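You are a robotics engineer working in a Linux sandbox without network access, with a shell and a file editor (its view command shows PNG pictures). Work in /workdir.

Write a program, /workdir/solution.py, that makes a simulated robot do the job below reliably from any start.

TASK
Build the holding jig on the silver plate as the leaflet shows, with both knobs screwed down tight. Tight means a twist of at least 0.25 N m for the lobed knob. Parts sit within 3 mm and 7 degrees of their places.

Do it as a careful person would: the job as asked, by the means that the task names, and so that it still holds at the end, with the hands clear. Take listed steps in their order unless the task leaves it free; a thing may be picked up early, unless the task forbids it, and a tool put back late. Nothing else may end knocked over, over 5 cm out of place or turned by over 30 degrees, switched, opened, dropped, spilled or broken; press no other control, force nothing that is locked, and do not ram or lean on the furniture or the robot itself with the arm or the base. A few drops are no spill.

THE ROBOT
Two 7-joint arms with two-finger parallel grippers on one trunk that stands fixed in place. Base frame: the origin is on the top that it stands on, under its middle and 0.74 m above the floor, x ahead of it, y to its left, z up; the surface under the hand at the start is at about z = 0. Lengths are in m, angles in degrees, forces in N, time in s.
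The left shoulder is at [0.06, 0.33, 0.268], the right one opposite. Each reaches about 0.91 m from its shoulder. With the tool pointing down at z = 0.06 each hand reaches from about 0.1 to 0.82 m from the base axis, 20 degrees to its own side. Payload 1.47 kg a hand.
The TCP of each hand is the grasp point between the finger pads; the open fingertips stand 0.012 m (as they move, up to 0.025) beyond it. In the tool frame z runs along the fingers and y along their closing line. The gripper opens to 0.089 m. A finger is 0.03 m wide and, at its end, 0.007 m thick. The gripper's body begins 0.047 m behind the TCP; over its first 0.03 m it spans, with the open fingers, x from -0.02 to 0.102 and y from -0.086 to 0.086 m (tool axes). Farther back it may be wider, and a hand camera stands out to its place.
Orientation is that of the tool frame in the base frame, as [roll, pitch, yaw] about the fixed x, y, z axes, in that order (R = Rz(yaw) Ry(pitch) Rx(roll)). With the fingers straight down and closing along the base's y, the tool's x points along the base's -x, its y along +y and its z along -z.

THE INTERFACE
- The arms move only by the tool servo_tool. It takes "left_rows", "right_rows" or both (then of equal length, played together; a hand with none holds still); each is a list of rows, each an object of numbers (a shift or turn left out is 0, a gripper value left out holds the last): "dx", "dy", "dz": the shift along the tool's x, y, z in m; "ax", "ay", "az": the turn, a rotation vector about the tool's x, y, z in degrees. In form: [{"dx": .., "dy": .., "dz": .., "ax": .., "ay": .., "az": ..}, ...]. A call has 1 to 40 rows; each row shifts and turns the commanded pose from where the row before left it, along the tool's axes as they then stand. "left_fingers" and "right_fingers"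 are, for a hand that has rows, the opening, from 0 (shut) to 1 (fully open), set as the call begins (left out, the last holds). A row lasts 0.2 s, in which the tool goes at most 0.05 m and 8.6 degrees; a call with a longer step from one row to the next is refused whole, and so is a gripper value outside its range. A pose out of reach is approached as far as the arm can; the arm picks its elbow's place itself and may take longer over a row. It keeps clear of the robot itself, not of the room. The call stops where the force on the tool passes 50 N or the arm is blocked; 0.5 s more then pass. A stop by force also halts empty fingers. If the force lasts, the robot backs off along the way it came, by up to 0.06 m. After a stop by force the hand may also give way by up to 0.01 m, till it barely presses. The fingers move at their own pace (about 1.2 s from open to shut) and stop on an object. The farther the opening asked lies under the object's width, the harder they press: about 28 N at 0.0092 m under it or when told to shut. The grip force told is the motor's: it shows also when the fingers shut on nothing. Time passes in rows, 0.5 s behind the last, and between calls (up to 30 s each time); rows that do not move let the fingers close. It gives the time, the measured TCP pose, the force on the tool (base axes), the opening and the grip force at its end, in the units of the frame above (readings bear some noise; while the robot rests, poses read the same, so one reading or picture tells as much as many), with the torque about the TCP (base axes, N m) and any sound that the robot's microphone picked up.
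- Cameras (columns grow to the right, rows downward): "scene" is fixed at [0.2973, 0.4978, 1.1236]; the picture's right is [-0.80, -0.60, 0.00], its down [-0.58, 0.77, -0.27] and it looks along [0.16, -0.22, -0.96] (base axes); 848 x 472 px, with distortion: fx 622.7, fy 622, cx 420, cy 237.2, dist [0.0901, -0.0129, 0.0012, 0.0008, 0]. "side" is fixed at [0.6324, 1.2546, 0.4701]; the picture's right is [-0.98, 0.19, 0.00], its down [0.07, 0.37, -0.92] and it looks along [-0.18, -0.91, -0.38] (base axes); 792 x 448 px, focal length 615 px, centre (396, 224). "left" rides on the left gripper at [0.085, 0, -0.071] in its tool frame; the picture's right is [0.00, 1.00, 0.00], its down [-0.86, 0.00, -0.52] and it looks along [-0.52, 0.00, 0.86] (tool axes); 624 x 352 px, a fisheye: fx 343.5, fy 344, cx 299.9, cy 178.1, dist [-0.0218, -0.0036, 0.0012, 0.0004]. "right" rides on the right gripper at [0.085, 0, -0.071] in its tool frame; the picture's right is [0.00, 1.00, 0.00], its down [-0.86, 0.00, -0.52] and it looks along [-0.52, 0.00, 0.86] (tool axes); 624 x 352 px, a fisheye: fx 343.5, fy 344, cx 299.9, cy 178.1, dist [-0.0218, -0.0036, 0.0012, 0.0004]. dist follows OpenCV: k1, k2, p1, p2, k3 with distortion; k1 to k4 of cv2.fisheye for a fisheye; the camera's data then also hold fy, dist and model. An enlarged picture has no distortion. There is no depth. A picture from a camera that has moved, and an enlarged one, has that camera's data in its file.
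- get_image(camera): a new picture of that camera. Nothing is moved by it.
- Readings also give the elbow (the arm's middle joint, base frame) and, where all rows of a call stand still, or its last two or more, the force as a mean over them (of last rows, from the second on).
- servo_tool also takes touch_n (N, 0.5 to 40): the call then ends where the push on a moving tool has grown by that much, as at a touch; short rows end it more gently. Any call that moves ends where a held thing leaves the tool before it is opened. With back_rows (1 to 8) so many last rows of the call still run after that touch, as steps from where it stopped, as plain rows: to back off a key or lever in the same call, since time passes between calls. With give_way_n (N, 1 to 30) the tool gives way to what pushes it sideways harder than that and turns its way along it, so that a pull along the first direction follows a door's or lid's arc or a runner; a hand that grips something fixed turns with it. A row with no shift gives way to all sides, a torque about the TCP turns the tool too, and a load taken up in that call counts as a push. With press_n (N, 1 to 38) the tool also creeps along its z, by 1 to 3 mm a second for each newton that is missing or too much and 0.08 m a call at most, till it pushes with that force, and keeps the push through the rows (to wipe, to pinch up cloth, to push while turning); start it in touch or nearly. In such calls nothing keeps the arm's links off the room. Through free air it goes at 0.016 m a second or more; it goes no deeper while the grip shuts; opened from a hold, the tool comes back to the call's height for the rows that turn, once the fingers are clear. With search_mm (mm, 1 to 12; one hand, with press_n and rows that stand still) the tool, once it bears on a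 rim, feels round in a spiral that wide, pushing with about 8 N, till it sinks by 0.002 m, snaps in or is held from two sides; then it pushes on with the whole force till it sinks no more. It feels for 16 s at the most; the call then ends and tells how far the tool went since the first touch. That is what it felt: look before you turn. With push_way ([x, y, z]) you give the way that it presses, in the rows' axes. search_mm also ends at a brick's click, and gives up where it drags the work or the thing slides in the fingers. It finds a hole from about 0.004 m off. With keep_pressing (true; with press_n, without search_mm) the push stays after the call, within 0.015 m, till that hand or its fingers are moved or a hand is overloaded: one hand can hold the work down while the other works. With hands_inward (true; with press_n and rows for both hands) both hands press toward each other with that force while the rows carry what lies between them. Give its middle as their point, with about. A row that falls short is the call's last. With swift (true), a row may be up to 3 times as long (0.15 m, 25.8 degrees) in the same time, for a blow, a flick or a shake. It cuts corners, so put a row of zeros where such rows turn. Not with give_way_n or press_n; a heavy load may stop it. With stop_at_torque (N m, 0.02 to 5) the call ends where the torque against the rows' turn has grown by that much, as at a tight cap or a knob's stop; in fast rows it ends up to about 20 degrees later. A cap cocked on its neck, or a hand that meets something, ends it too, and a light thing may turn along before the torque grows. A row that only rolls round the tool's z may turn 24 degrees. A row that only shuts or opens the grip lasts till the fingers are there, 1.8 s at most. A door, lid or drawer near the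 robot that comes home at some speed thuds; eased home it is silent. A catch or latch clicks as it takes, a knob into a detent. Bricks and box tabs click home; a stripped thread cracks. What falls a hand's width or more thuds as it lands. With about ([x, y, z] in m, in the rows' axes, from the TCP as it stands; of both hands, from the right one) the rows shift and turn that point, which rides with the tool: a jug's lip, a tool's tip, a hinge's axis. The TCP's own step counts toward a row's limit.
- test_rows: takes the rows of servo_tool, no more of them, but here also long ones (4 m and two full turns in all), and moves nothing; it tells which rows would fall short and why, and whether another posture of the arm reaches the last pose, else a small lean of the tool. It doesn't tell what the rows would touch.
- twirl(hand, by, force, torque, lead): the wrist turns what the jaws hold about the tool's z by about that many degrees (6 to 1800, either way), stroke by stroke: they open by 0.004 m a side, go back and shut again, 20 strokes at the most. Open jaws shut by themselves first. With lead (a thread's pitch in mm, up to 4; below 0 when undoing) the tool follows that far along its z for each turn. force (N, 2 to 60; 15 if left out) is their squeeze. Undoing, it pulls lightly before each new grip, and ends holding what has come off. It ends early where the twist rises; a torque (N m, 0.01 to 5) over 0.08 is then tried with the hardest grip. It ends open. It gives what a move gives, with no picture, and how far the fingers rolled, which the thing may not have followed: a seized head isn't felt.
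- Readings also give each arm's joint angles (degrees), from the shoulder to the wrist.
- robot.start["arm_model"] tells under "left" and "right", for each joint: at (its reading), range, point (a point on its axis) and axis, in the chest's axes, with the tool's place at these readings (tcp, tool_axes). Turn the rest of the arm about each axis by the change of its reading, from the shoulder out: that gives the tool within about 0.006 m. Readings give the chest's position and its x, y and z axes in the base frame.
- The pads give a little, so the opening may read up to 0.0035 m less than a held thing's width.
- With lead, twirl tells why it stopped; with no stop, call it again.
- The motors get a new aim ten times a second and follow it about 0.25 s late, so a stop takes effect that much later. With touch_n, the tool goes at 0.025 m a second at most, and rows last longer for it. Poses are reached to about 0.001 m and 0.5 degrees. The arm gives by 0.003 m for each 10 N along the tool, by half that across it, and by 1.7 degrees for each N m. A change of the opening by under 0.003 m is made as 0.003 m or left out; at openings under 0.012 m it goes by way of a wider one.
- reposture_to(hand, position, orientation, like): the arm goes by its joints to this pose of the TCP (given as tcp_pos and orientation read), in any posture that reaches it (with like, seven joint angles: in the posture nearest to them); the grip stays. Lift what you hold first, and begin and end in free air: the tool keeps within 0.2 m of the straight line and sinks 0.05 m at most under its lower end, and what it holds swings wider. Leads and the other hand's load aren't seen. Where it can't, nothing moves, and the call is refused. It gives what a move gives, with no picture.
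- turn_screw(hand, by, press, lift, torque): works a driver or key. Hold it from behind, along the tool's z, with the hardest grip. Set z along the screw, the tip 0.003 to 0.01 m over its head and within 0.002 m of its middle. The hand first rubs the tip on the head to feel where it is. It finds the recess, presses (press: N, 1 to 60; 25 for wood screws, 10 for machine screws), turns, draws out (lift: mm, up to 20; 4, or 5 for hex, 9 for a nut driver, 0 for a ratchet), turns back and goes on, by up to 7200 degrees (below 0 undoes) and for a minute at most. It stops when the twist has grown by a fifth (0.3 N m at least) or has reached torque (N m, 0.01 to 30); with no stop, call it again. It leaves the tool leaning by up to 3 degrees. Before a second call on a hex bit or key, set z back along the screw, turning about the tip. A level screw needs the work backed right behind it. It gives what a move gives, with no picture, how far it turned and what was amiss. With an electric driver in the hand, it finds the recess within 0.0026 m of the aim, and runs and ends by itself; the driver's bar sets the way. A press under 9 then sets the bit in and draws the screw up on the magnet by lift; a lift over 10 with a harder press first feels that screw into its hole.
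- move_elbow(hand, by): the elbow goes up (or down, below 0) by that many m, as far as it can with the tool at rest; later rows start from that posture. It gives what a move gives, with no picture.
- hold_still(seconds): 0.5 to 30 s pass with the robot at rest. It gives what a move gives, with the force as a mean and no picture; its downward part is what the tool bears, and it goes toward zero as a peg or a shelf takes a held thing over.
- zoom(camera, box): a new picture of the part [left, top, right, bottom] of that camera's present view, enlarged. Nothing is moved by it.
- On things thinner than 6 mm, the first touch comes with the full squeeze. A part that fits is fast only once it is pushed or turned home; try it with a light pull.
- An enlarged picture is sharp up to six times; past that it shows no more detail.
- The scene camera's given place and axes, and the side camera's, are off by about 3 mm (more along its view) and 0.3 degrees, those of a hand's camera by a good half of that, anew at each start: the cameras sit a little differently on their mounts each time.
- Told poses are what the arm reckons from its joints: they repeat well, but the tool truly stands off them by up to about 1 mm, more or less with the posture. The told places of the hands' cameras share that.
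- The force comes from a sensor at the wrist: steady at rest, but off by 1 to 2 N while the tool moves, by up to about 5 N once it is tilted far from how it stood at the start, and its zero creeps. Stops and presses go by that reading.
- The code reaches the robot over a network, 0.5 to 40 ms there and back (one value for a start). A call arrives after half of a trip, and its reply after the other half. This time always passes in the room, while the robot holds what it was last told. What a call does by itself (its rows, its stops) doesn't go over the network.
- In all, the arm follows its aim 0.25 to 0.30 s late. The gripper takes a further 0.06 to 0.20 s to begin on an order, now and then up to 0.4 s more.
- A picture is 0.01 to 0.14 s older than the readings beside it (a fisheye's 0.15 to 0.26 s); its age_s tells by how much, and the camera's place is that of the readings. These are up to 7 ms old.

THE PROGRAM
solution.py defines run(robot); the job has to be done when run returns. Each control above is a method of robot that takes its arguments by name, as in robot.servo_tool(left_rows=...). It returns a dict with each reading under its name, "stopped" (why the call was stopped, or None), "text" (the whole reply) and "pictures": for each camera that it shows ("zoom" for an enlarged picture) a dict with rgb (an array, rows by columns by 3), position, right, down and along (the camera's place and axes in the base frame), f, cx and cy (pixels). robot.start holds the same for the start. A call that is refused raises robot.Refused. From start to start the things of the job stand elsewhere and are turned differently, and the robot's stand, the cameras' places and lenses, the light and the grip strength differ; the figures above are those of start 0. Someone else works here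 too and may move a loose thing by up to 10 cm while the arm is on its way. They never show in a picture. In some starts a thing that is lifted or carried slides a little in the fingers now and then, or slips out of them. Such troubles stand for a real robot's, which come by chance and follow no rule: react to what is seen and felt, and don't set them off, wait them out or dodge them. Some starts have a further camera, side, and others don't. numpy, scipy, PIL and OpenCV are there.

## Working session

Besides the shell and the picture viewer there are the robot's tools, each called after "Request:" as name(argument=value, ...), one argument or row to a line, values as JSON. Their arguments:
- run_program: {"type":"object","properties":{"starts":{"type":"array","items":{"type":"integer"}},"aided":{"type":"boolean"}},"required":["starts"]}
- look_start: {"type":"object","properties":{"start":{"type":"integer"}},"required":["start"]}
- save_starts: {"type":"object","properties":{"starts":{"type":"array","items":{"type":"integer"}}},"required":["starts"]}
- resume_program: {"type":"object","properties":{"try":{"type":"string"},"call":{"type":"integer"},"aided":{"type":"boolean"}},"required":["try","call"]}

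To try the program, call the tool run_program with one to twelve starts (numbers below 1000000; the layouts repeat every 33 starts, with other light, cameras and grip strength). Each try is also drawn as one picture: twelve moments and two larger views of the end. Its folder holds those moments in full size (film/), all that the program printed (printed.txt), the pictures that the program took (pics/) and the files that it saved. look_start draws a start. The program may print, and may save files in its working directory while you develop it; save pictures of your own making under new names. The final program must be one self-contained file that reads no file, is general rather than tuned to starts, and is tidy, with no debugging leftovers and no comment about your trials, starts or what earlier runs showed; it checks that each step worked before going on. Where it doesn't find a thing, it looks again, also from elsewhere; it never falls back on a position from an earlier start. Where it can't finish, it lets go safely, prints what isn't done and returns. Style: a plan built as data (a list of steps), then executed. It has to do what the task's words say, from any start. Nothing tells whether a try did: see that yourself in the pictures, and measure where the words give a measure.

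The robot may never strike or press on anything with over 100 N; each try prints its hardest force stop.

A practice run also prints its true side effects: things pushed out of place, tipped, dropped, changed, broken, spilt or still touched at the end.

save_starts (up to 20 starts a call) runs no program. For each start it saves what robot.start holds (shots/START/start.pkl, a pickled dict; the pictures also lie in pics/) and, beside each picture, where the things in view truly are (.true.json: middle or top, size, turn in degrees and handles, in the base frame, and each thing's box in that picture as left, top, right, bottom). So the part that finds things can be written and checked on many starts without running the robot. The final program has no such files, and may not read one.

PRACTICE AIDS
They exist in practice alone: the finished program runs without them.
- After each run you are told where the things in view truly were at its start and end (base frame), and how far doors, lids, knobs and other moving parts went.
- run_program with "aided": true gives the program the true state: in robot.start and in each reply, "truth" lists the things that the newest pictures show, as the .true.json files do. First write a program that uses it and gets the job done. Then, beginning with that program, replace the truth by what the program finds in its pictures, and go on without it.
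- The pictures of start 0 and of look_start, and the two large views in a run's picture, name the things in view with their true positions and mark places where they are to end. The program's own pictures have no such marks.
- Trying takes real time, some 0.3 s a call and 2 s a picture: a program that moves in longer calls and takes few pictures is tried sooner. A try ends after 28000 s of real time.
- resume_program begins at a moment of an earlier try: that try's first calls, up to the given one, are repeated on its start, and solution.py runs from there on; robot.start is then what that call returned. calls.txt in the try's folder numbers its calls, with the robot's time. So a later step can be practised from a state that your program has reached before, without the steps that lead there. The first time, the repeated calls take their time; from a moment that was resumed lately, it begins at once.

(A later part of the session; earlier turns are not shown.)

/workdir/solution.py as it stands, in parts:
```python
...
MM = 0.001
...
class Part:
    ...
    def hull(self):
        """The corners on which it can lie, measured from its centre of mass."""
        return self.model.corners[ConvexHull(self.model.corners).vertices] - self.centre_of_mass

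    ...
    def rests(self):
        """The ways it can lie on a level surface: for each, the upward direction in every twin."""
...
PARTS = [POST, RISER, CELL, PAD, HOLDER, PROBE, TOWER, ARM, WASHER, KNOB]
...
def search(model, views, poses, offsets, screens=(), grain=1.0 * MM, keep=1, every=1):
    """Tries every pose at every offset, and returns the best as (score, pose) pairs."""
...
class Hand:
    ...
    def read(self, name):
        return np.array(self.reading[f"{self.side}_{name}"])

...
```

```bash
cd /workdir && sed -n 156,242p runs/026_start56/log.txt | cut -c1-200
```

```text
400 #39 === STEP 8 left probe holder
400 #39 choose probe holder[330.4 -68.9 16.9 y55.2 t110.3] 21.20 grasp (0.00 13.06 3.53) 110.00 36
407 #40 track probe holder[330.5 -68.7 16.7 y55.1 t110.6] 0.84 (0.29 0.27)
411 #40 grip 36.10 36 (0.55 0.72 0.15) (-0.10 -0.30 0.30)
413 #40 deliver inf 24.94 probe holder[318.0 -92.0 16.7 y-60.0 t110.0]
418 #41 hold 0.89 (-0.21 0.29 0.73) 0.62 slid 0.91 (-0.55 0.32 1.17) 0.46
424 #41 laid probe holder[318.0 -92.4 16.7 y-60.2 t110.0] 0.33 0.06
426 #41 choose probe holder[318.0 -92.4 16.7 y-60.2 t110.0] 17.30 grasp (0.00 17.14 12.53) 80.00 36
429 #42 track probe holder[317.9 -92.4 15.9 y-60.7 t110.1] 0.89 (0.79 0.53)
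434 #42 grip 36.10 36 (-1.46 0.31 -0.12) (-0.10 0.00 0.10)
436 #42 deliver inf 17.61 probe holder[318.0 -92.0 24.4 y120.0 t50.0]
443 #43 hold 0.83 (0.10 -0.07 -0.14) 0.21 slid 0.84 (0.44 -0.10 -0.45) 0.58
449 #43 laid probe holder[310.8 -95.3 22.8 y120.0 t30.6] 5.86 19.34
462 #43 sites (340.32 -63.43 0.00) (310.81 -95.26 20.00)
472 #43 follow 4.24 0.30
479 #43 follow 2.24 0.30
486 #43 follow 3.33 0.23
501 #45 identify 2 probe holder[325.5 -87.0 21.6 y119.6 t30.0] 0.34
501 #45 identify 2 probe holder[345.2 -75.3 16.4 y120.0 t110.4] 0.75
501 #45 sites (310.81 -95.26 20.00)
501 #45 choose probe holder[345.2 -75.3 16.4 y120.0 t110.4] 26.67 grasp (0.00 11.60 0.60) 120.00 36
507 #46 track probe holder[345.7 -75.0 15.5 y119.8 t110.0] 0.92 (1.13 0.50)
512 #46 grip 36.10 36 (0.33 0.27 0.01) (-0.10 -0.20 0.40)
514 #46 deliver inf 25.33 probe holder[318.0 -92.0 16.7 y150.0 t110.0]
517 #47 hold 0.89 (-0.82 -0.04 -0.24) 0.09 slid 0.86 (-1.99 -0.17 1.74) 2.11
523 #47 laid probe holder[317.9 -92.3 16.7 y150.0 t110.0] 0.53 0.38
525 #47 choose probe holder[317.9 -92.3 16.7 y150.0 t110.0] 17.93 grasp (0.00 17.14 12.53) 80.00 36
532 #48 track probe holder[316.4 -93.7 16.0 y149.7 t110.1] 0.91 (2.11 0.28)
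536 #48 grip 36.10 36 (0.76 0.10 0.80) (0.10 0.30 0.40)
538 #48 deliver inf 17.61 probe holder[318.0 -92.0 24.4 y120.0 t50.0]
543 #49 hold 0.83 (-0.59 0.03 -0.26) 0.73 slid 0.85 (-1.14 0.02 0.19) 0.58
549 #49 laid probe holder[311.0 -97.1 22.8 y120.0 t30.6] 6.30 19.37
562 #49 sites (335.10 -68.58 0.00) (310.97 -97.07 20.00)
572 #49 follow 2.31 0.28
579 #49 follow 2.44 0.22
588 #49 follow 3.25 0.19
591 #51 identify 2 None 0
591 #51 identify 2 probe holder[341.2 -79.1 16.1 y119.2 t109.9] 0.79
591 #51 sites (310.97 -97.07 20.00)
591 #51 choose probe holder[341.2 -79.1 16.1 y119.2 t109.9] 21.39 grasp (0.00 18.15 2.32) 90.00 36
599 #52 track probe holder[341.7 -79.1 15.5 y119.7 t109.6] 0.90 (0.81 0.53)
604 #52 grip 36.10 36 (0.98 -0.89 0.15) (0.00 -0.10 0.50)
606 #52 deliver inf 22.53 probe holder[318.0 -92.0 24.4 y90.0 t50.0]
611 #53 hold 0.88 (-0.40 -0.23 0.60) 0.53 slid 0.88 (-0.53 -0.23 0.72) 0.52
616 #53 laid probe holder[311.0 -92.9 22.8 y90.1 t30.6] 6.34 19.37
631 #53 sites (337.87 -83.36 0.00) (310.95 -92.90 20.00)
642 #53 follow 3.09 0.10
646 #55 identify 2 probe holder[321.5 -90.4 25.7 y-86.0 t30.9] 0.35
646 #55 identify 2 probe holder[344.6 -92.5 16.2 y89.6 t110.1] 0.80
646 #55 sites (310.95 -92.90 20.00)
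646 #55 choose probe holder[344.6 -92.5 16.2 y89.6 t110.1] 21.18 grasp (0.00 13.06 3.53) 110.00 36
655 #56 track probe holder[343.9 -92.5 16.0 y89.7 t110.1] 0.88 (0.69 0.04)
660 #56 grip 36.10 36 (0.03 -0.28 0.03) (0.10 0.30 0.30)
662 #56 deliver inf 24.94 probe holder[318.0 -92.0 16.7 y-60.0 t110.0]
669 #57 hold 0.88 (-0.80 0.12 0.13) 0.66 slid 0.88 (-0.99 0.12 0.32) 0.64
675 #57 laid probe holder[317.7 -93.0 16.7 y-59.9 t110.0] 0.63 0.18
677 #57 choose probe holder[317.7 -93.0 16.7 y-59.9 t110.0] 17.30 grasp (0.00 17.14 12.53) 80.00 36
680 #58 track probe holder[317.4 -93.1 15.8 y-60.3 t109.9] 0.88 (0.98 0.35)
685 #58 grip 36.10 36 (0.58 0.10 0.88) (-0.40 0.10 0.10)
687 #58 deliver inf 17.61 probe holder[318.0 -92.0 24.4 y120.0 t50.0]
694 #59 hold 0.83 (-0.43 -0.18 -0.13) 0.34 slid 0.84 (-0.38 -0.18 -0.18) 0.38
700 #59 laid probe holder[311.1 -95.4 22.8 y120.3 t30.6] 5.88 19.39
710 #59 follow 1.95 0.35
713 #59 sites (340.65 -63.13 0.00) (311.05 -95.40 20.00)
723 #59 follow 3.26 0.40
730 #59 follow 2.63 0.32
739 #59 follow 3.11 0.42
742 #61 identify 2 probe holder[322.2 -86.5 22.1 y120.0 t32.4] 0.29
742 #61 identify 2 probe holder[345.4 -74.7 16.1 y119.7 t110.0] 0.78
742 #61 sites (311.05 -95.40 20.00)
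742 #61 choose probe holder[345.4 -74.7 16.1 y119.7 t110.0] 26.67 grasp (0.00 11.60 0.60) 120.00 36
749 #62 track probe holder[346.5 -74.3 15.4 y120.2 t109.8] 0.93 (1.44 0.56)
754 #62 grip 36.10 36 (1.01 -0.42 -0.20) (-0.30 0.30 0.70)
756 #62 deliver inf 25.33 probe holder[318.0 -92.0 16.7 y150.0 t110.0]
759 #63 hold 0.84 (-0.22 -0.08 0.34) 2.16 slid 0.86 (-1.37 -0.13 0.55) 0.47
765 #63 laid probe holder[318.2 -92.6 16.7 y150.0 t110.0] 0.96 0.19
767 #63 choose probe holder[318.2 -92.6 16.7 y150.0 t110.0] 17.93 grasp (0.00 17.14 12.53) 80.00 36
774 #64 track probe holder[317.4 -92.8 15.5 y149.3 t110.3] 0.90 (1.44 0.82)
778 #64 grip 36.10 36 (0.06 0.07 0.59) (-0.10 0.40 0.60)
780 #64 SETBACK probe holder the move was stopped in row 7 (left hand): the held thing left the tool
791 #64 follow 1.63 0.10
793 #64 sites (305.43 -86.08 0.00) (317.45 -92.57 20.00)
805 #64 follow 1.84 0.32
813 #64 follow 2.00 0.15
817 #66 identify 2 probe holder[323.9 -88.4 49.8 y144.5 t111.0] 0.34
817 #66 identify 2 probe holder[313.0 -96.6 16.3 y149.8 t109.7] 0.76
817 #66 sites (286.27 -76.65 0.00) (317.45 -92.57 20.00)
```

```bash
cd /workdir && cat src/e_planning.py
```

```text
# ---------------------------------------------------------------------------------------------
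# What the left arm can reach without touching anything
# ---------------------------------------------------------------------------------------------

SHOULDER = np.array([0.06, 0.33, 0.268])
UPPER_ARM = np.array([52.5, 0, 293])
FOREARM = np.array([-77.5, 0, 342.5])
WRIST = np.array([-76, 0, 246.8])
TOOL_DOWN = turn("y", 180)
MAX_LEAN = 62

# For the seven joints and the span from shoulder to wrist: limit, easy range, limit.
# The first joint's upper limit keeps the arm from reaching behind the trunk.
POSTURE_LIMITS = np.array([
    (-170, -150, 88, 100), (-100, -80, 90, 105), (-2, -1, 1, 2), (0, 10, 160, 173),
    (-115, -55, 55, 115), (14, 35, 135, 160), (-152, -100, 100, 152), (0, 0.1, 0.59, 0.641)])


def tool_pose(joints):
    swing, lift, swivel, elbow, twist, bend, roll = joints
    return (shift(*SHOULDER) @ turn("z", -swing) @ turn("y", lift) @ turn("z", -swivel)
            @ at(*UPPER_ARM) @ turn("y", elbow) @ at(*FOREARM)
            @ turn("z", -twist) @ turn("y", bend) @ at(*WRIST) @ turn("z", 180 - roll))


def postures(poses):
    """Joint angles for many tool poses with the elbow straight up, and where the wrist then is."""
    def dot(a, b):
        return np.sum(a * b, axis=1)

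    upper, fore = np.linalg.norm(UPPER_ARM) * MM, np.linalg.norm(FOREARM) * MM
    along = poses[:, :3, 2]
    flange = poses[:, :3, 3] - WRIST[2] * MM * along - SHOULDER
    outward = flange * (1, 1, 0)
    outward = unit(outward - along * dot(outward, along)[:, None])
    for _ in range(10):
        wrist = flange + WRIST[0] * MM * outward
        span = np.linalg.norm(wrist, axis=1)
        bearing = np.arctan2(wrist[:, 1], wrist[:, 0])
        rise = np.arctan2(np.hypot(wrist[:, 0], wrist[:, 1]), wrist[:, 2])
        near, far = (np.arccos(np.clip((a * a + span ** 2 - b * b) / (2 * a * span), -1, 1))
                     for a, b in ((upper, fore), (fore, upper)))
        lift = rise - near - np.arctan2(UPPER_ARM[0], UPPER_ARM[2])
        slope = rise + far - np.arctan2(FOREARM[0], FOREARM[2])
        reach = np.sin(slope)
        forearm = np.c_[reach * np.cos(bearing), reach * np.sin(bearing), np.cos(slope)]
        hinge = unit(np.cross(forearm, along))
        outward = unit(outward - np.cross(hinge, along))
    across = np.c_[-np.sin(bearing), np.cos(bearing), 0 * bearing]
    twist = np.arctan2(dot(np.cross(across, hinge), forearm), dot(across, hinge))
    roll = np.arctan2(dot(np.cross(poses[:, :3, 1], hinge), along), -dot(hinge, poses[:, :3, 1]))
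    bend = np.arccos(np.clip(dot(forearm, along), -1, 1))
    joints = np.c_[-bearing, lift, 0 * lift, slope - lift, -twist, bend, -roll]
    return np.degrees(joints), SHOULDER + wrist


def strain(joints, wrists):
    """How near postures come to the arm's limits; infinite beyond them."""
    values = np.c_[joints, np.linalg.norm(wrists - SHOULDER, axis=1)]
    lowest, low, high, highest = POSTURE_LIMITS.T
    excess = np.maximum((values - high) / (highest - high), (values - low) / (lowest - low)).clip(0)
    return np.where(excess.max(1) < 1, 3 * np.sum(excess ** 2, axis=1), np.inf)


def shifted(poses, offsets):
    poses = poses.copy()
    poses[..., :3, 3] += offsets
    return poses


def carry_all(poses, points):
    poses = poses.astype(np.float32)
    return (poses[:, :3, :3] @ points.T.astype(np.float32) + poses[:, :3, 3:]).transpose(0, 2, 1)


FINE, COARSE = Grid(1 * MM), Grid(4 * MM)


@lru_cache(maxsize=200)
def footprint(solid, pose_entries):
    """The cells of the fine grid around a solid, and the height of its top over each."""
    pose = np.reshape(pose_entries, (4, 4))
    cells = FINE.cells(carry(pose, solid.corners))
    low, high = np.clip([cells.min(0), cells.max(0) + 1], 0, FINE.shape[::-1]).astype(int)
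    x, y = (FINE.origin[i] + (np.arange(low[i], high[i]) + 0.5) * FINE.cell for i in (0, 1))
    top, bottom = np.full((len(y), len(x)), 1.0), np.full((len(y), len(x)), -1.0)
    for a, b, c, d in solid.planes @ inverse(pose):
        height = -(a * x + b * y[:, None] + d) / (c if abs(c) > 1e-6 else 1e-6)
        if c > -1e-6:
            top = np.minimum(top, height)
        else:
            bottom = np.maximum(bottom, height)
    return np.s_[low[1]:high[1], low[0]:high[0]], np.where(top > bottom, top, 0).astype(np.float32)


class Terrain:
    """The height of whatever stands highest over each place of the bench."""

    def __init__(self, things, base=0.0, shunned=()):
        self.shunned = shunned
        self.heights = np.full(FINE.shape, base, np.float32)
        self.widened = {}
        for thing in things:
            for solid in thing.model.solids:
                cells, top = footprint(solid, tuple(thing.pose.flat))
                self.heights[cells] = np.maximum(self.heights[cells], top)

    def floor(self, points, radius):
        """The greatest height within a radius (millimetres) of each point."""
        grid = FINE if radius < 6 else COARSE
        if radius not in self.widened:
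            heights = self.heights
            if grid is COARSE:
                heights = cv2.dilate(heights, np.ones((4, 4)))[2::4, 2::4]
            self.widened[radius] = cv2.dilate(heights, disc(radius * MM / grid.cell)).ravel()
        return self.widened[radius][grid.index(points)]

    def headroom(self, poses, points, radius):
        """For each pose, the least height of the points above the terrain."""
        room = np.empty(len(poses))
        for i in range(0, len(poses), 300):
            places = carry_all(poses[i:i + 300], points)
            room[i:i + 300] = (places[..., 2] - self.floor(places, radius)).min(1)
        return room

    def effort(self, poses):
        """The strain of tool poses; infinite also where the wrist would touch something."""
        joints, wrists = postures(poses)
        costs = strain(joints, wrists)
        costs[wrists[:, 2] - self.floor(wrists, 70) < 0.075] = np.inf
        for pose in self.shunned:
            distances = np.linalg.norm(poses[:, :3, 3] - pose[:3, 3], axis=1)
            turns = np.linalg.norm(poses[:, :3, :3] - pose[:3, :3], axis=(1, 2))
            costs += 4 * np.exp(-(distances / 0.08) ** 2 - (turns / 0.7) ** 2)
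        return costs


HOVER = 60 * MM
FINGER_PLAY = 5

# Checks on a grasp: thinning of the hand's points, their lift, the room wanted, the cost without.
CLEARANCES = [(8, 0, 2, np.inf), (1, 0, 2, np.inf), (1, 0, 4, 1.5), (2, 0, 8, 0.6),
              (2, 20, 4, 2.0), (2, 45, 8, 2.0)]


@dataclass
class Grasps:
    """Ways to hold a part: tool poses in its frame, finger gaps (millimetres) and costs."""
    poses: np.ndarray
    widths: np.ndarray
    openings: np.ndarray
    costs: np.ndarray

    def __getitem__(self, index):
        return Grasps(*(column[index] for column in vars(self).values()))


@cache
def grasps_of(part):
    """The grasps of a part from all round; shallow and lopsided ones cost more."""
    found = []
    skin = np.vstack([solid.skin(1.5 * MM) for solid in part.model.solids])
    for (solid, grip), pitch in product(part.grips, range(0, 360, 10)):
        frame = grip @ TOOL_DOWN @ turn("y", pitch)
        sides = carry(inverse(frame), part.model.solids[solid].corners)[:, 1]
        frame = frame @ shift(y=(sides.max() + sides.min()) / 2)
        width = np.ptp(sides) / MM
        points = carry(inverse(frame), skin) / MM
        weight = carry(inverse(frame), part.centre_of_mass) / MM
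        outside = np.abs(points[:, 1]) - width / 2
        face, proud = points[np.abs(outside) < 0.4][:, ::2], points[outside > 0.8][:, ::2]
        opening = width + 2 * max(outside.max(), 0) + 2 * FINGER_PLAY
        for aside in (0, -7, 7, -14, 14):
            x = weight[0] + aside
            strip = face[np.abs(face[:, 0] - x) < 12]
            if len(strip) <= 0.2 * len(face):
                continue
            for bite in (3.5, 5, 7, 9, 11.5, 15, 19, 24, 30):
                tip = strip[:, 1].min() + bite
                held = strip[strip[:, 1] < tip]
                if (tip > strip[:, 1].max() + 7 or points[:, 2].min() < tip - 58
                        or np.any((np.abs(proud[:, 0] - x) < 18) & (proud[:, 1] < tip + 2.5))):
                    break
                lever = np.linalg.norm(held.mean(0) - weight[::2])
                cost = (30 / bite + lever / 15 + abs(held[:, 0].mean() - x) / 8 + abs(aside) / 20
                        + 1.5 * (1 - len(held) / len(face)))
                tool = frame @ at(x, 0, tip - fingertip(width))
                found.append((tool, round(width), round(opening), cost))
    return Grasps(*map(np.array, zip(*found)))


def way_out(tools, axis):
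    """The direction nearest to an axis in which open fingers can leave what lies between them."""
    closing = tools[..., :3, 1]
    return unit(axis - closing * (closing @ axis)[..., None])


def rate_grasps(grasps, poses, terrain, axis=UP, rise=HOVER, wanted=True):
    """The cost of each grasp (columns) when its part has each of the poses (rows)."""
    tools = np.array(poses)[:, None] @ grasps.poses
    lean = np.degrees(np.arccos(np.clip(-tools[..., 2, 2], -1, 1)))
    usable = wanted & (lean < MAX_LEAN) & (np.abs(tools[..., :3, 1] @ axis) < 0.5)
    costs = np.full(usable.shape, np.inf)
    for width, opening in set(zip(grasps.widths, grasps.openings)):
        chosen = usable & (grasps.widths == width) & (grasps.openings == opening)
        tool, points = tools[chosen], hand_points(int(width), int(opening))
        way = way_out(tool, axis)
        cost = (lean[chosen] / 32) ** 2 + 8 * np.abs(tool[:, :3, 1] @ axis) ** 2
        cost += np.maximum(terrain.effort(tool), terrain.effort(shifted(tool, rise * way)))
        for every, height, radius, price in CLEARANCES:
            left = np.flatnonzero(np.isfinite(cost))
            raised = shifted(tool[left], height * MM * way[left])
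            room = terrain.headroom(raised, points[::every], radius)
            cost[left[room < 2 * MM]] += price
        costs[chosen] = cost
    return costs


LEANS = np.arange(-45, 61, 5)
LEANING = np.array([turn("y", lean) @ TOOL_DOWN for lean in LEANS])


def layings(part, grasps):
    """What comes of setting a part on an open bench, for each grasp (rows) and lean (columns).

    Gives the rest into which it settles, by how many degrees it topples, and how far it falls.
    """
    ups = (grasps.poses[:, :3, :3] @ LEANING[:, 2, :3].T).transpose(0, 2, 1)
    rests, settled = part.topple(ups)
    topples = np.degrees(np.arccos(np.clip(np.sum(ups * settled, axis=-1), -1, 1)))
    room = np.einsum("gli,gi->gl", ups, grasps.poses[:, :3, 3] - part.centre_of_mass)
    room -= np.column_stack([(ups[:, i] @ part.hull.T).min(1) for i in range(len(LEANS))])
    for width, opening in set(zip(grasps.widths, grasps.openings)):
        lowest = (hand_points(int(width), int(opening)) @ LEANING[:, 2, :3].T).min(0)
        room[(grasps.widths == width) & (grasps.openings == opening)] += lowest
    return rests, topples, np.maximum(2.5 * MM - room, 0)


def laying_cost(topples, falls):
    return 7 + topples / 4 + falls / (1.5 * MM)


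def regrasping(part, seat_costs):
    """The least cost of getting a part to its seat, by way of the bench as often as need be.

    Gives that cost once it is held with each grasp, and for taking it from each rest with each.
    """
    grasps = grasps_of(part)
    rests, topples, falls = layings(part, grasps)
    leaning = (LEANS / 32) ** 2
    picks = np.where((topples < 6) & (falls == 0), leaning + grasps.costs[:, None], 100)
    picks = np.array([np.where(rests == i, picks, 100).min(1) for i in range(len(part.rests))])
    onward = np.minimum(seat_costs, np.full(len(rests), 100))
    for _ in range(4):
        later = (picks + onward).min(1)[rests]
        onward = np.minimum(onward, (laying_cost(topples, falls) + leaning + later).min(1))
    return onward, picks + onward


def plan_laying(part, grasp, prospects, spot, terrain):
    """The best pose in which to let go of a part at a free spot, and what all will then cost."""
    rests, topples, falls = (table[0] for table in layings(part, grasp))
    costs, options = laying_cost(topples, falls), []
    for i in np.argsort(costs + (LEANS / 32) ** 2 + prospects.min(1)[rests])[:8]:
        pose = laid(part.model, (LEANING[i] @ inverse(grasp.poses[0]))[:3, :3])
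        places = shift(*spot) @ np.array(ROUND[::2])
        goals = places @ shift(z=falls[i]) @ pose
        best = np.argsort(prospects[rests[i]])[:30]
        lying = (places @ part.settled(pose))[:, None] @ np.array(part.twins)
        later = rate_grasps(grasps_of(part)[best], lying.reshape(-1, 4, 4), terrain)
        later = (later + prospects[rests[i], best]).reshape(len(goals), -1).min(1)
        totals = rate_grasps(grasp, goals, terrain)[:, 0] + costs[i] + np.minimum(later, 150)
        options.append((totals.min(), goals[totals.argmin()]))
    return cheapest(options)


def route(start, roll, goal, terrain, points):
    """The shortest of several paths between two tool poses that clear the terrain.

    Each moves the joints evenly, draws the arm in on the way, and is no higher than need be.
    """
    first, last = postures(np.array([start, goal]))[0]
    first[6] += 360 * round((roll - first[6]) / 360)
    count = int(np.abs((last - first) * (1.4, 1.4, 1, 1.4, 1, 1, 0.6)).max() / 1.5) + 2
    plain = np.array([start, *map(tool_pose, np.linspace(first, last, count + 2)[1:-1]), goal])
    inward = unit((SHOULDER - plain[:, :3, 3]) * (1, 1, 0))
    inward *= np.minimum(2.5 * np.sin(np.linspace(0, np.pi, len(plain))), 1)[:, None]
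    options = []
    for tuck in (0, 0.04, 0.1, 0.18, 0.26, -0.05):
        path = shifted(plain, tuck * inward)
        for _ in range(2):
            wide, close = ((0.018 - terrain.headroom(path, points, r)).clip(0) for r in (20, 4))
            heights = maximum_filter1d(path[:, 2, 3] + np.where(wide < 0.25, wide, close), 3)
            path[:, 2, 3] = np.minimum(np.maximum.accumulate(heights),
                                       np.maximum.accumulate(heights[::-1])[::-1])
            wrists = postures(path)[1] - SHOULDER
            excess = np.maximum(np.linalg.norm(wrists, axis=1) - POSTURE_LIMITS[7, 3], 0)
            path = shifted(path, -1.1 * excess[:, None] * unit(wrists * (1, 1, 0)))
        if path[:, 2, 3].max() < 0.5:
            places = np.vstack([start[:3, 3], path[:, :3, 3], goal[:3, 3]])
            cost = np.linalg.norm(np.diff(places, axis=0) * (1, 1, 2), axis=1).sum()
            cost += np.minimum(strain(*postures(path)), 10).mean() / 10 + 2 * np.mean(wide > 0.25)
            if terrain.headroom(path, points, 2).min() > 0:
                options.append((cost, path))
    if not options:
        raise Setback("there is no free way for the arm")
    return [*cheapest(options)[1], goal]


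STAGES = np.linspace(0, 1, 6)
FINGERTIPS = np.array([(x, 0, fingertip(0) - back) for x in (-8, 0, 8) for back in (0, 8)]) * MM


@cache
def shut_fingertips():
    """Tool poses whose shut fingers end at the origin, and how far each leans."""
    leans = (0, 15, -15, 30, -30, 45, -45)
    tools = np.array([heading @ turn("y", lean) @ TOOL_DOWN @ at(z=-fingertip(0))
                      for heading, lean in product(ROUND, leans)])
    return tools, np.abs(np.tile(leans, len(ROUND)))


def drag_ways(thing, terrain, overview):
    """Shifts that would bring a part out into the open, each after its cost."""
    skin = carry(thing.pose, thing.model.skin)
    for heading, length in product(ROUND, (0.04, 0.07, 0.12)):
        way = length * heading[:3, 0]
        end = (thing.centre + way)[None]
        cost = 10 * length + 20 * ~overview.on_bench(end, 0.04)[0]
        cost += 60 * max(abs(np.linalg.norm((end[0] - SHOULDER)[:2]) - 0.48) - 0.15, 0)
        for stage in STAGES:
            cost += 40 * np.mean(terrain.floor(skin + stage * way, 0) > skin[:, 2] + 2 * MM)
        for radius in (20, 30, 45, 60, 80):
            cost += 2 * (terrain.floor(end, radius)[0] > skin[:, 2].min() + 3 * MM)
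        yield cost, way


def plan_drag(thing, terrain, overview):
    """How to draw a part along the bench: pinched anyhow, or hooked with the shut fingertips.

    Gives the tool's first pose, its shift from there, and the fingers' opening on the way in.
    """
    middle, alone = carry(thing.pose, thing.part.centre_of_mass) * (1, 1, 0), Terrain([thing])
    tips, leans = shut_fingertips()
    manners = [(85, 0), (60, 0)] + [(0, behind) for behind in (0, 0.015, 0.03, 0.045)]
    best = (np.inf,)
    for (cost, way), (opening, behind) in product(drag_ways(thing, terrain, overview), manners):
        if cost > best[0]:
            continue
        starts, pull = shifted(tips, middle - behind * unit(way)), way + behind / 2 * unit(way)
        points = np.vstack([hand_points(gap)[::3] for gap in range(opening, -1, -15)])
        room = [terrain.headroom(shifted(starts, stage * pull), points, 3) for stage in STAGES]
        room.append(alone.headroom(starts, hand_points(opening), 3))
        starts[:, 2, 3] += 2.5 * MM - np.min(room, axis=0)
        passed = [shifted(starts, stage * pull) for stage in STAGES[:1 if opening else None]]
        bite = -np.min([alone.headroom(poses, FINGERTIPS, 0) for poses in passed], axis=0) / MM
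        costs = cost + terrain.effort(starts) + terrain.effort(shifted(starts, pull)) + leans / 15
        costs += np.where(bite > 2, 30 / np.maximum(bite, 2), np.inf) + (0 if opening else 4)
        best = cheapest([best, (costs.min(), starts[costs.argmin()], pull, opening)])
    if np.isinf(best[0]):
        raise Setback(f"the {thing.part.name} lies out of reach")
    return best[1:]


def viewpoints(target, distance, slants):
    """Tool poses whose camera looks at a point, from all sides, at these angles to the vertical."""
    eye = np.array([shift(*target) @ heading @ turn("y", -slant) @ TOOL_DOWN @ turn("z", 90)
                    @ shift(z=-distance) for heading in ROUND for slant in slants])
    return eye @ inverse(HAND_CAMERA)
```

```bash
cd /workdir && cat src/b_models.py
```

```text
# ---------------------------------------------------------------------------------------------
# The things of the job (all sizes in millimetres)
# ---------------------------------------------------------------------------------------------

UNDERSIDE = turn("x", 180)
HALF_TURN = turn("z", 180)
ROUND = [turn("z", angle) for angle in range(0, 360, 15)]


@dataclass(eq=False)
class Part:
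    """A kind of part.  Its origin lies at its foot, and it goes in against its z axis."""
    name: str
    model: Model
    nest: np.ndarray    # its pose in a parts tray
    entry: float        # how far above its seat it first meets what takes it
    grips: list         # (solid, frame): that solid can be held along the y axis of that frame
    twins: tuple = (np.eye(4),)  # the motions that leave it looking the same
    slack: float = 0.0  # how far above its seat it is let go, to slide home by itself
    lookalikes: tuple = ()  # the motions that leave it looking nearly the same
    pitch: float = 0.0  # of its thread, if it is screwed on

    def at(self, pose):
        return Thing(self.model, pose, self)

    @cached_property
    def centre_of_mass(self):
        solids = self.model.solids
        masses = [solid.volume * (2.5 if solid.colour == "metal" else 1) for solid in solids]
        return np.average([solid.corners.mean(0) for solid in solids], 0, masses)

    @cached_property
    def hull(self):
        """The corners on which it can lie, measured from its centre of mass."""
        return self.model.corners[ConvexHull(self.model.corners).vertices] - self.centre_of_mass

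    @cached_property
    def rests(self):
        """The ways it can lie on a level surface: for each, the upward direction in every twin."""
        planes = np.unique(ConvexHull(self.hull).equations.round(5), axis=0)
        rests = []
        for plane in planes[np.argsort(-planes[:, 3])]:
            up = -plane[:3]
            stands = (planes[:, :3] @ (up * plane[3]) + planes[:, 3]).max() < 0.05 * MM
            if stands and all(angle_between(others, up).min() > 12 for others in rests):
                rests.append(np.array(self.twins)[:, :3, :3] @ up)
        return np.array(rests)

    @cached_property
    def basins(self):
        """Upward directions all round, and the rest into which it topples from each."""
        count = np.arange(4000) + 0.5
        z, longitude = count / 2000 - 1, count * np.pi * (1 + 5 ** 0.5)
        radius = np.sqrt(1 - z * z)
        tree = KDTree(np.c_[radius * np.cos(longitude), radius * np.sin(longitude), z])
        near = tree.query(tree.data, 12)[1]
        lower = near[range(len(near)), (tree.data @ self.hull.T).min(1)[near].argmax(1)]
        for _ in range(8):
            lower = lower[lower]
        return tree, (self.rests @ tree.data[lower].T).max(1).argmax(0)

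    def topple(self, ups):
        """The rests into which it settles from upward directions, and what then points up."""
        tree, rests = self.basins
        rests = rests[tree.query(ups)[1]]
        twins = np.einsum("...ti,...i->...t", self.rests[rests], ups).argmax(-1)
        return rests, self.rests[rests, twins]

    def settled(self, pose):
        """The pose in which it comes to lie when it is let go just over the bench."""
        up = pose[:3, :3] @ self.topple(pose[2, :3])[1]
        corners = carry(pose, self.model.corners)
        pose = nudge(pose, corners[corners[:, 2].argmin()], np.r_[0, 0, 0, rotation_onto(up, UP)])
        return shift(z=-carry(pose, self.model.corners)[:, 2].min()) @ pose


def laid(model, axes):
    """The pose with these axes in which a model touches z = 0, its middle over the origin."""
    pose = np.eye(4)
    pose[:3, :3] = axes
    pose[:3, 3] = -(axes @ model.centre)
    pose[2, 3] = -(model.corners @ axes[2]).min()
    return pose


def across(frames, solid=0):
    return [(solid, frame) for frame in frames]


def lobes(z, inset):
    angles = np.arange(48) * np.pi / 24
    ring = circle(1, z, 48)
    ring[:, :2] *= (17.5 - inset + 1.37 * np.cos(6 * angles))[:, None]
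    return ring


HOLDER_BLOCK = at(0, -5.1, 12.1) @ turn("x", -20)
HOLDER_MOUTH = HOLDER_BLOCK @ at(z=26.2)

POST = Part(
    "stop post",
    Model([rod(7.5, 0, 62, "pale", (1.5, 1.5)), rod(4, -11.7, 0, "metal", (1.5, 0))]),
    nest=at(123, 0, 22.4), entry=12, grips=across(ROUND[:1]), twins=ROUND)
RISER = Part(
    "riser block",
    Model([block((-18, 18), (-18, 18), (0, 30), "blue"), dowel(-11), dowel(11)],
          bore(6.4, 1.2, at(z=30))),
    nest=at(100, 64, 22.4), entry=11, grips=across(ROUND[::6]), twins=ROUND[::12],
    lookalikes=ROUND[6:7])
CELL = Part(
    "load cell",
    Model([rod(16, 0, 5, "metal", (1.1, 0)), rod(16, 5, 10, "metal"),
           rod(16, 10, 15, "metal", (0, 1.1)), rod(5, 15, 22, "metal", (0, 1.5)),
           rod(6, -9, 0, "metal", (1.5, 0))]),
    nest=at(0, 0, 22.4), entry=9, grips=across(ROUND[:1]), twins=ROUND)
PAD = Part(
    "rest pad",
    Model([rod(20, 0, 13, "black", (0, 1.5))], bore(5.4, 1.5, UNDERSIDE)),
    nest=at(96, -64, 22.4), entry=7, grips=across(ROUND[:1]), twins=ROUND)
HOLDER = Part(
    "probe holder",
    Model([block((-14.9, 14.9), (-14, 14), (0, 26.2), "blue", HOLDER_BLOCK),
           block((-18, 18), (-20.1, 17.9), (0, 6.8), "blue"),
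           slab([(6.8, -18.1), (6.8, 8), (16.8, -18.1)], -14.5, 14.5, "blue", turn("y", -90)),
           dowel(-11), dowel(11)], bore(9.5, 1.7, HOLDER_MOUTH)),
    nest=at(12, 66, 22.4), entry=11,
    grips=across(HOLDER_BLOCK @ ROUND[::6]) + across(ROUND[::6], solid=1))
PROBE = Part(
    "touch probe",
    Model([rod(9, 0, 53, "blue", (1.8, 0)), rod(8, 53, 64, "metal", (0, 1)),
           rod(4, 64, 74, "metal", (0, 2))]),
    nest=at(63, 0, 4.4), entry=20, grips=across(ROUND[:1]), twins=ROUND)
TOWER = Part(
    "clamp tower",
    Model([block((-24.1, 11.9), (-15, 15), (0, 72), "blue"), dowel(-15),
           rod(2.5, 72, 80.8, "metal", (0, 1), at(-15))],
          bore(4.5, 1.7, at(z=72)) + bore(4.5, 1.7, UNDERSIDE)),
    nest=at(-72, 66, 22.4), entry=102, grips=across(ROUND[::6]))
ARM = Part(
    "clamp arm",
    Model([block((-22.3, 46.4), (-8.9, 8.9), (0, 12), "metal", corner=2.5),
           rod(5, -6, 0, "blue", (1.1, 0), at(39.7))],
          [rim for face in (at(z=12), UNDERSIDE)
           for rim in bore(4.7, 1, face) + bore(2.9, 1, at(-15) @ face)]),
    nest=at(-98, 0, 29.4), entry=30,
    grips=across(ROUND[::6] + [turn("x", 90), turn("x", -90)]))
WASHER = Part(
    "brass washer",
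    Model([rod(11.5, 0, 6, "metal", (0.5, 0.5))],
          bore(4.5, 1, at(z=6)) + bore(4.5, 1, UNDERSIDE), spacing=MM),
    nest=at(-80, -64, 29.4), entry=18, grips=across(ROUND[:1]),
    twins=ROUND + [twin @ at(z=6) @ UNDERSIDE for twin in ROUND], slack=3)
KNOB = Part(
    "lobed knob",
    Model([Solid([lobes(9, 1.9), lobes(10.9, 0), lobes(19.8, 0), lobes(21.7, 1.9)], "black"),
           rod(8.75, 0, 9, "black")]),
    nest=at(8, -64, 22.4) @ turn("z", 30), entry=12, grips=across(ROUND[2:3]), twins=ROUND[::4],
    slack=8, pitch=1.25)
PARTS = [POST, RISER, CELL, PAD, HOLDER, PROBE, TOWER, ARM, WASHER, KNOB]

PLATE_HOLES = [(44, 71, 5), (33, 18, 4), (55, 18, 4), (115, 18, 4), (33, -57, 4), (55, -57, 4)]
PLATE = Model(
    [block((-135, 135), (-85, 85), (0, 18), "pale")]
    + [rod(4, 18, 120, "metal", (0, 1.5), at(x, 18)) for x in (-100, 100)],
    [rim for x, y, radius in PLATE_HOLES for side in (-1, 1)
     for rim in bore(radius, 0, at(side * x, y, 18))], spacing=2.5 * MM)
TRAY_HOLES = [(1, 66, 3.7), (23, 66, 3.7), (89, 64, 3.7), (111, 64, 3.7), (0, 0, 6.7)]
TRAY = Model([block((-126.6, 143.1), (-92, 91.7), (0, 22.4), "green", corner=4)],
             [rim for x, y, radius in TRAY_HOLES for rim in bore(radius, 0, at(x, y, 22.4))],
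             spacing=3 * MM)
LEAFLET = Model([block((-208, 208), (-154, 154), (-4, 0), "pale", turn("x", 60) @ at(y=154))],
                spacing=8 * MM)
LEAFLET_AND_WALL = Model([block((-218, 218), (0, 320), (-4, 10), "pale", turn("x", 60)),
                          block((-1000, 1000), (135, 600), (0, 950), "pale")], spacing=1)
ROBOT = Model([rod(64, 0, 88, "pale"), block((-125, 84), (-32, 32), (85, 116), "black"),
               block((-140, 24), (-24, 24), (116, 400), "black")]
              + [rod(70, 0, 350, "pale", pose=at(60, y)) for y in (-330, 330)], spacing=1)
UNKNOWN = Model([rod(36, 0, 55, "pale")], spacing=1)

FULL_OPENING = 88.8
HAND_BODY = [block((-21, 21), (-53, 53), (-75, -47), "pale"),
             block((-56, 30), (-53, 53), (-120, -75), "pale"),
             block((72, 110), (-15, 15), (-100, -60), "black")]
HAND_CAMERA = at(85, 0, -71) @ turn("y", -31.1) @ turn("z", 90)


def fingertip(opening):
    """How far the fingertips stand beyond the TCP; the fingers swing out on links."""
    return np.sqrt(55 ** 2 - (35.465 - (FULL_OPENING - opening) / 2) ** 2) - 30


@cache
def fingers(opening):
    """The fingers and their links in the tool frame."""
    tip, half = fingertip(opening), opening / 2
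    pad = [(tip - 39, -15.5), (tip - 4, -15.5), (tip - 1.2, -14.3), (tip, -11.5),
           (tip, 11.5), (tip - 1.2, 14.3), (tip - 4, 15.5), (tip - 39, 15.5)]
    knuckle = min(half + 52, 86)
    link = [(tip - 38, half + 4), (tip - 39, half + 19), (tip - 54, half + 35),
            (tip - 64, knuckle), (-85, knuckle), (-85, 10), (tip - 60, half - 4)]
    solids = []
    for side in (np.eye(4), HALF_TURN):
        across = side @ turn("y", -90)
        solids += [slab(pad, half, half + 6.6, "black", across @ turn("x", -90)),
                   block((-9.5, 9.5), (half + 6, half + 13.7), (tip - 48, tip - 8), "black", side),
                   slab(link, -14, 14, "black", across)]
    return Model(solids, spacing=1)


@cache
def hand_points(*openings):
    """Points on the hand and wrist, in the tool frame, for keeping them clear of things."""
    pads = [solid for opening in openings for solid in fingers(opening).solids[::3]]
    others = HAND_BODY + [solid for solid in fingers(max(openings)).solids if solid not in pads]
    points = [solid.skin(6 * MM) for solid in pads] + [solid.skin(7.5 * MM) for solid in others]
    return np.vstack(points + [circle(66, z, 16) * MM for z in (-200, -250, -300)])
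```

```bash
cd /workdir && cat > t.py <<'E'
import glob,re,collections
res=collections.Counter()
for f in sorted(glob.glob('runs/0[012]*_start*/log.txt')):
    L=open(f).read().splitlines()
    for i,l in enumerate(L):
        m=re.search(r'laid (.*?)\[.* t([\d.]+)\] ([\d.]+) ([\d.]+)',l)
        if not m: continue
        name=m.group(1); 
        d=[x for x in L[max(0,i-4):i] if 'deliver' in x]
        t0=re.search(r' t([\d.]+)\]',d[-1]).group(1) if d else '?'
        nxt=None
        for x in L[i+1:i+30]:
            mm=re.search(r'track '+name+r'\[.* t([\d.]+)\] ([\d.]+)',x)
            if mm: nxt=(round(float(mm.group(1))/5)*5, float(mm.group(2))>0.5); break
        if float(m.group(4))>6: res[(name,t0,m.group(2),round(float(m.group(4))/3)*3,nxt,f[5:8])]+=1
for k,v in sorted(res.items(),key=str): print(k,v)
E
python t.py; cat > t2.py <<'E'
import runpy,numpy as np
S=runpy.run_path('solution.py'); globals().update(S)
for p in PARTS:
    print(p.name, np.round(p.centre_of_mass/MM,1))
    planes=np.unique(ConvexHull(p.hull).equations.round(5),axis=0)
    for ups in p.rests:
        u=ups[0]
        tree,r=p.basins
        i=[k for k in range(len(p.rests)) if np.allclose(p.rests[k][0],u)][0]
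        others=tree.data[r!=i]
        m=np.degrees(np.arccos(np.clip(others@u,-1,1))).min() if len(others) else 180
        print('   up',np.round(u,2),'tilt %.0f'%np.degrees(np.arccos(u[2])),'h %.1f'%(-(p.hull@u).min()/MM),'share %.3f'%(r==i).mean(),'margin %.0f'%m)
E
python t2.py
```

```text
('brass washer', '10.0', '0.0', 9, (0, True), '015') 1
('brass washer', '170.0', '180.0', 9, (0, True), '015') 1
('brass washer', '170.0', '180.0', 9, (180, True), '015') 1
('clamp tower', '7.3', '23.4', 15, (90, True), '026') 1
('lobed knob', '9.2', '0.0', 9, (0, True), '026') 1
('probe holder', '120.0', '110.0', 9, (110, True), '016') 1
('probe holder', '20.0', '30.6', 12, (30, True), '016') 1
('probe holder', '22.3', '30.6', 15, (30, True), '016') 1
('probe holder', '24.8', '30.6', 18, (30, True), '015') 1
('probe holder', '24.8', '30.6', 18, (30, True), '019') 1
('probe holder', '25.0', '30.6', 39, (95, True), '015') 1
('probe holder', '40.0', '30.6', 9, (30, True), '015') 3
('probe holder', '40.0', '30.6', 9, (30, True), '016') 2
('probe holder', '40.0', '30.6', 9, (30, True), '017') 1
('probe holder', '40.0', '30.6', 9, (30, True), '018') 4
('probe holder', '40.0', '30.6', 9, (30, True), '019') 3
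('probe holder', '40.0', '30.6', 9, (30, True), '026') 3
('probe holder', '45.0', '30.6', 15, (30, True), '016') 1
('probe holder', '45.0', '30.6', 15, (30, True), '026') 1
('probe holder', '50.0', '30.6', 18, (110, True), '018') 1
('probe holder', '50.0', '30.6', 18, (110, True), '019') 3
('probe holder', '50.0', '30.6', 18, (110, True), '026') 10
('probe holder', '50.0', '30.6', 18, (30, True), '015') 2
('probe holder', '50.0', '30.6', 18, (30, True), '017') 1
('probe holder', '50.0', '30.6', 18, (30, True), '018') 2
('probe holder', '50.0', '30.6', 18, (30, True), '019') 1
('probe holder', '50.0', '30.6', 18, None, '026') 1
('probe holder', '50.0', '30.6', 21, (110, True), '026') 4
('probe holder', '50.0', '30.6', 21, (30, True), '026') 1
('riser block', '0.0', '33.7', 33, (0, True), '015') 1
('riser block', '4.4', '33.7', 33, (0, True), '015') 1
('riser block', '4.4', '33.7', 33, (0, True), '018') 1
('riser block', '4.7', '33.7', 33, (0, True), '015') 1
('riser block', '4.8', '33.7', 33, (0, True), '016') 1
('riser block', '5.0', '33.7', 33, (0, True), '015') 1
('riser block', '5.0', '33.7', 33, (0, True), '026') 1
('riser block', '5.0', '33.7', 33, (90, True), '015') 1
('riser block', '6.6', '33.7', 33, (0, True), '019') 1
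('riser block', '7.3', '33.7', 33, (0, True), '026') 1
('riser block', '7.4', '33.7', 33, (0, True), '026') 1
('riser block', '9.0', '33.7', 36, (0, True), '018') 1
('riser block', '9.1', '33.7', 36, (0, True), '019') 1
('riser block', '9.3', '33.7', 36, (0, True), '018') 1
('stop post', '45.0', '90.0', 45, (0, True), '019') 1
stop post [-0.  -0.  26.7]
   up [1.  0.1 0. ] tilt 90 h 7.5 share 0.993 margin 81
   up [ 0.  0. -1.] tilt 180 h 35.3 share 0.007 margin 10
   up [0. 0. 1.] tilt 0 h 38.4 share 0.000 margin 1
riser block [-0.  -0.  14.2]
   up [ 0.  0. -1.] tilt 180 h 15.8 share 0.173 margin 43
   up [1. 0. 0.] tilt 90 h 18.0 share 0.363 margin 41
   up [ 0. -1.  0.] tilt 90 h 18.0 share 0.298 margin 37
   up [0.   0.55 0.83] tilt 34 h 21.8 share 0.166 margin 22
   up [0. 0. 1.] tilt 0 h 25.2 share 0.000 margin 1
load cell [-0.  0.  7.]
   up [ 0.41  0.33 -0.85] tilt 148 h 14.6 share 0.285 margin 19
   up [ 0.  0. -1.] tilt 180 h 15.0 share 0.013 margin 13
   up [ 0.19 -0.63  0.75] tilt 41 h 15.0 share 0.306 margin 26
   up [-0.47  0.88  0.  ] tilt 90 h 15.9 share 0.377 margin 20
   up [0. 0. 1.] tilt 0 h 16.0 share 0.019 margin 16
rest pad [-0.   0.   8.2]
   up [ 0.  0. -1.] tilt 180 h 4.8 share 0.418 margin 80
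   up [0. 0. 1.] tilt 0 h 8.2 share 0.307 margin 67
   up [ 0.29 -0.96  0.  ] tilt 90 h 19.9 share 0.275 margin 10
probe holder [ 0.  -1.6 16.3]
   up [ 0.    0.94 -0.34] tilt 110 h 15.8 share 0.204 margin 42
   up [ 1.    0.   -0.09] tilt 95 h 17.1 share 0.206 margin 43
   up [-1.    0.   -0.09] tilt 95 h 17.1 share 0.192 margin 39
   up [ 0.   -1.   -0.04] tilt 92 h 19.2 share 0.142 margin 36
   up [ 0.   -0.34 -0.94] tilt 160 h 21.0 share 0.109 margin 29
   up [0.   0.51 0.86] tilt 31 h 23.5 share 0.083 margin 21
   up [ 0.   -0.56  0.83] tilt 34 h 24.4 share 0.064 margin 17
   up [ 0.51 -0.34  0.79] tilt 38 h 28.7 share 0.000 margin 2
   up [-0.51 -0.34  0.79] tilt 38 h 28.7 share 0.000 margin 2
touch probe [-0.  -0.  32.6]
   up [1.  0.1 0. ] tilt 90 h 9.0 share 0.989 margin 80
   up [0. 0. 1.] tilt 0 h 32.6 share 0.011 margin 12
   up [ 0.  0. -1.] tilt 180 h 41.4 share 0.000 margin 1
clamp tower [-6.2 -0.  35.8]
   up [0. 1. 0.] tilt 90 h 15.0 share 0.270 margin 37
   up [ 0. -1.  0.] tilt 90 h 15.0 share 0.261 margin 37
   up [1. 0. 0.] tilt 90 h 17.9 share 0.226 margin 39
   up [-1.  0.  0.] tilt 90 h 18.1 share 0.201 margin 34
   up [-0.4   0.    0.92] tilt 23 h 40.1 share 0.022 margin 4
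   up [-0.33  0.   -0.94] tilt 161 h 40.1 share 0.021 margin 7
clamp arm [12.4  0.   5.9]
   up [ 0.  0. -1.] tilt 180 h 6.1 share 0.239 margin 41
   up [0. 1. 0.] tilt 90 h 8.9 share 0.160 margin 17
   up [ 0. -1.  0.] tilt 90 h 8.9 share 0.145 margin 16
   up [0.1  0.   0.99] tilt 6 h 9.4 share 0.149 margin 22
   up [0.   0.78 0.62] tilt 51 h 10.6 share 0.140 margin 19
   up [ 0.   -0.78  0.62] tilt 51 h 10.6 share 0.146 margin 23
   up [-1.  0.  0.] tilt 90 h 34.0 share 0.010 margin 9
   up [1. 0. 0.] tilt 90 h 34.7 share 0.011 margin 10
brass washer [-0.  0.  3.]
   up [0. 0. 1.] tilt 0 h 3.0 share 0.788 margin 77
   up [-0.1  1.   0. ] tilt 90 h 11.4 share 0.212 margin 13
lobed knob [-0.  -0.  13.7]
   up [ 0.  0. -1.] tilt 180 h 8.0 share 0.345 margin 66
   up [0. 0. 1.] tilt 0 h 13.7 share 0.077 margin 32
   up [ 0.69 -0.4   0.61] tilt 53 h 15.3 share 0.331 margin 21
   up [-0.22  0.72  0.66] tilt 48 h 15.6 share 0.018 margin 1
   up [0.22 0.72 0.66] tilt 48 h 15.6 share 0.009 margin 2
   up [-0.87  0.5   0.  ] tilt 90 h 17.1 share 0.221 margin 14
```

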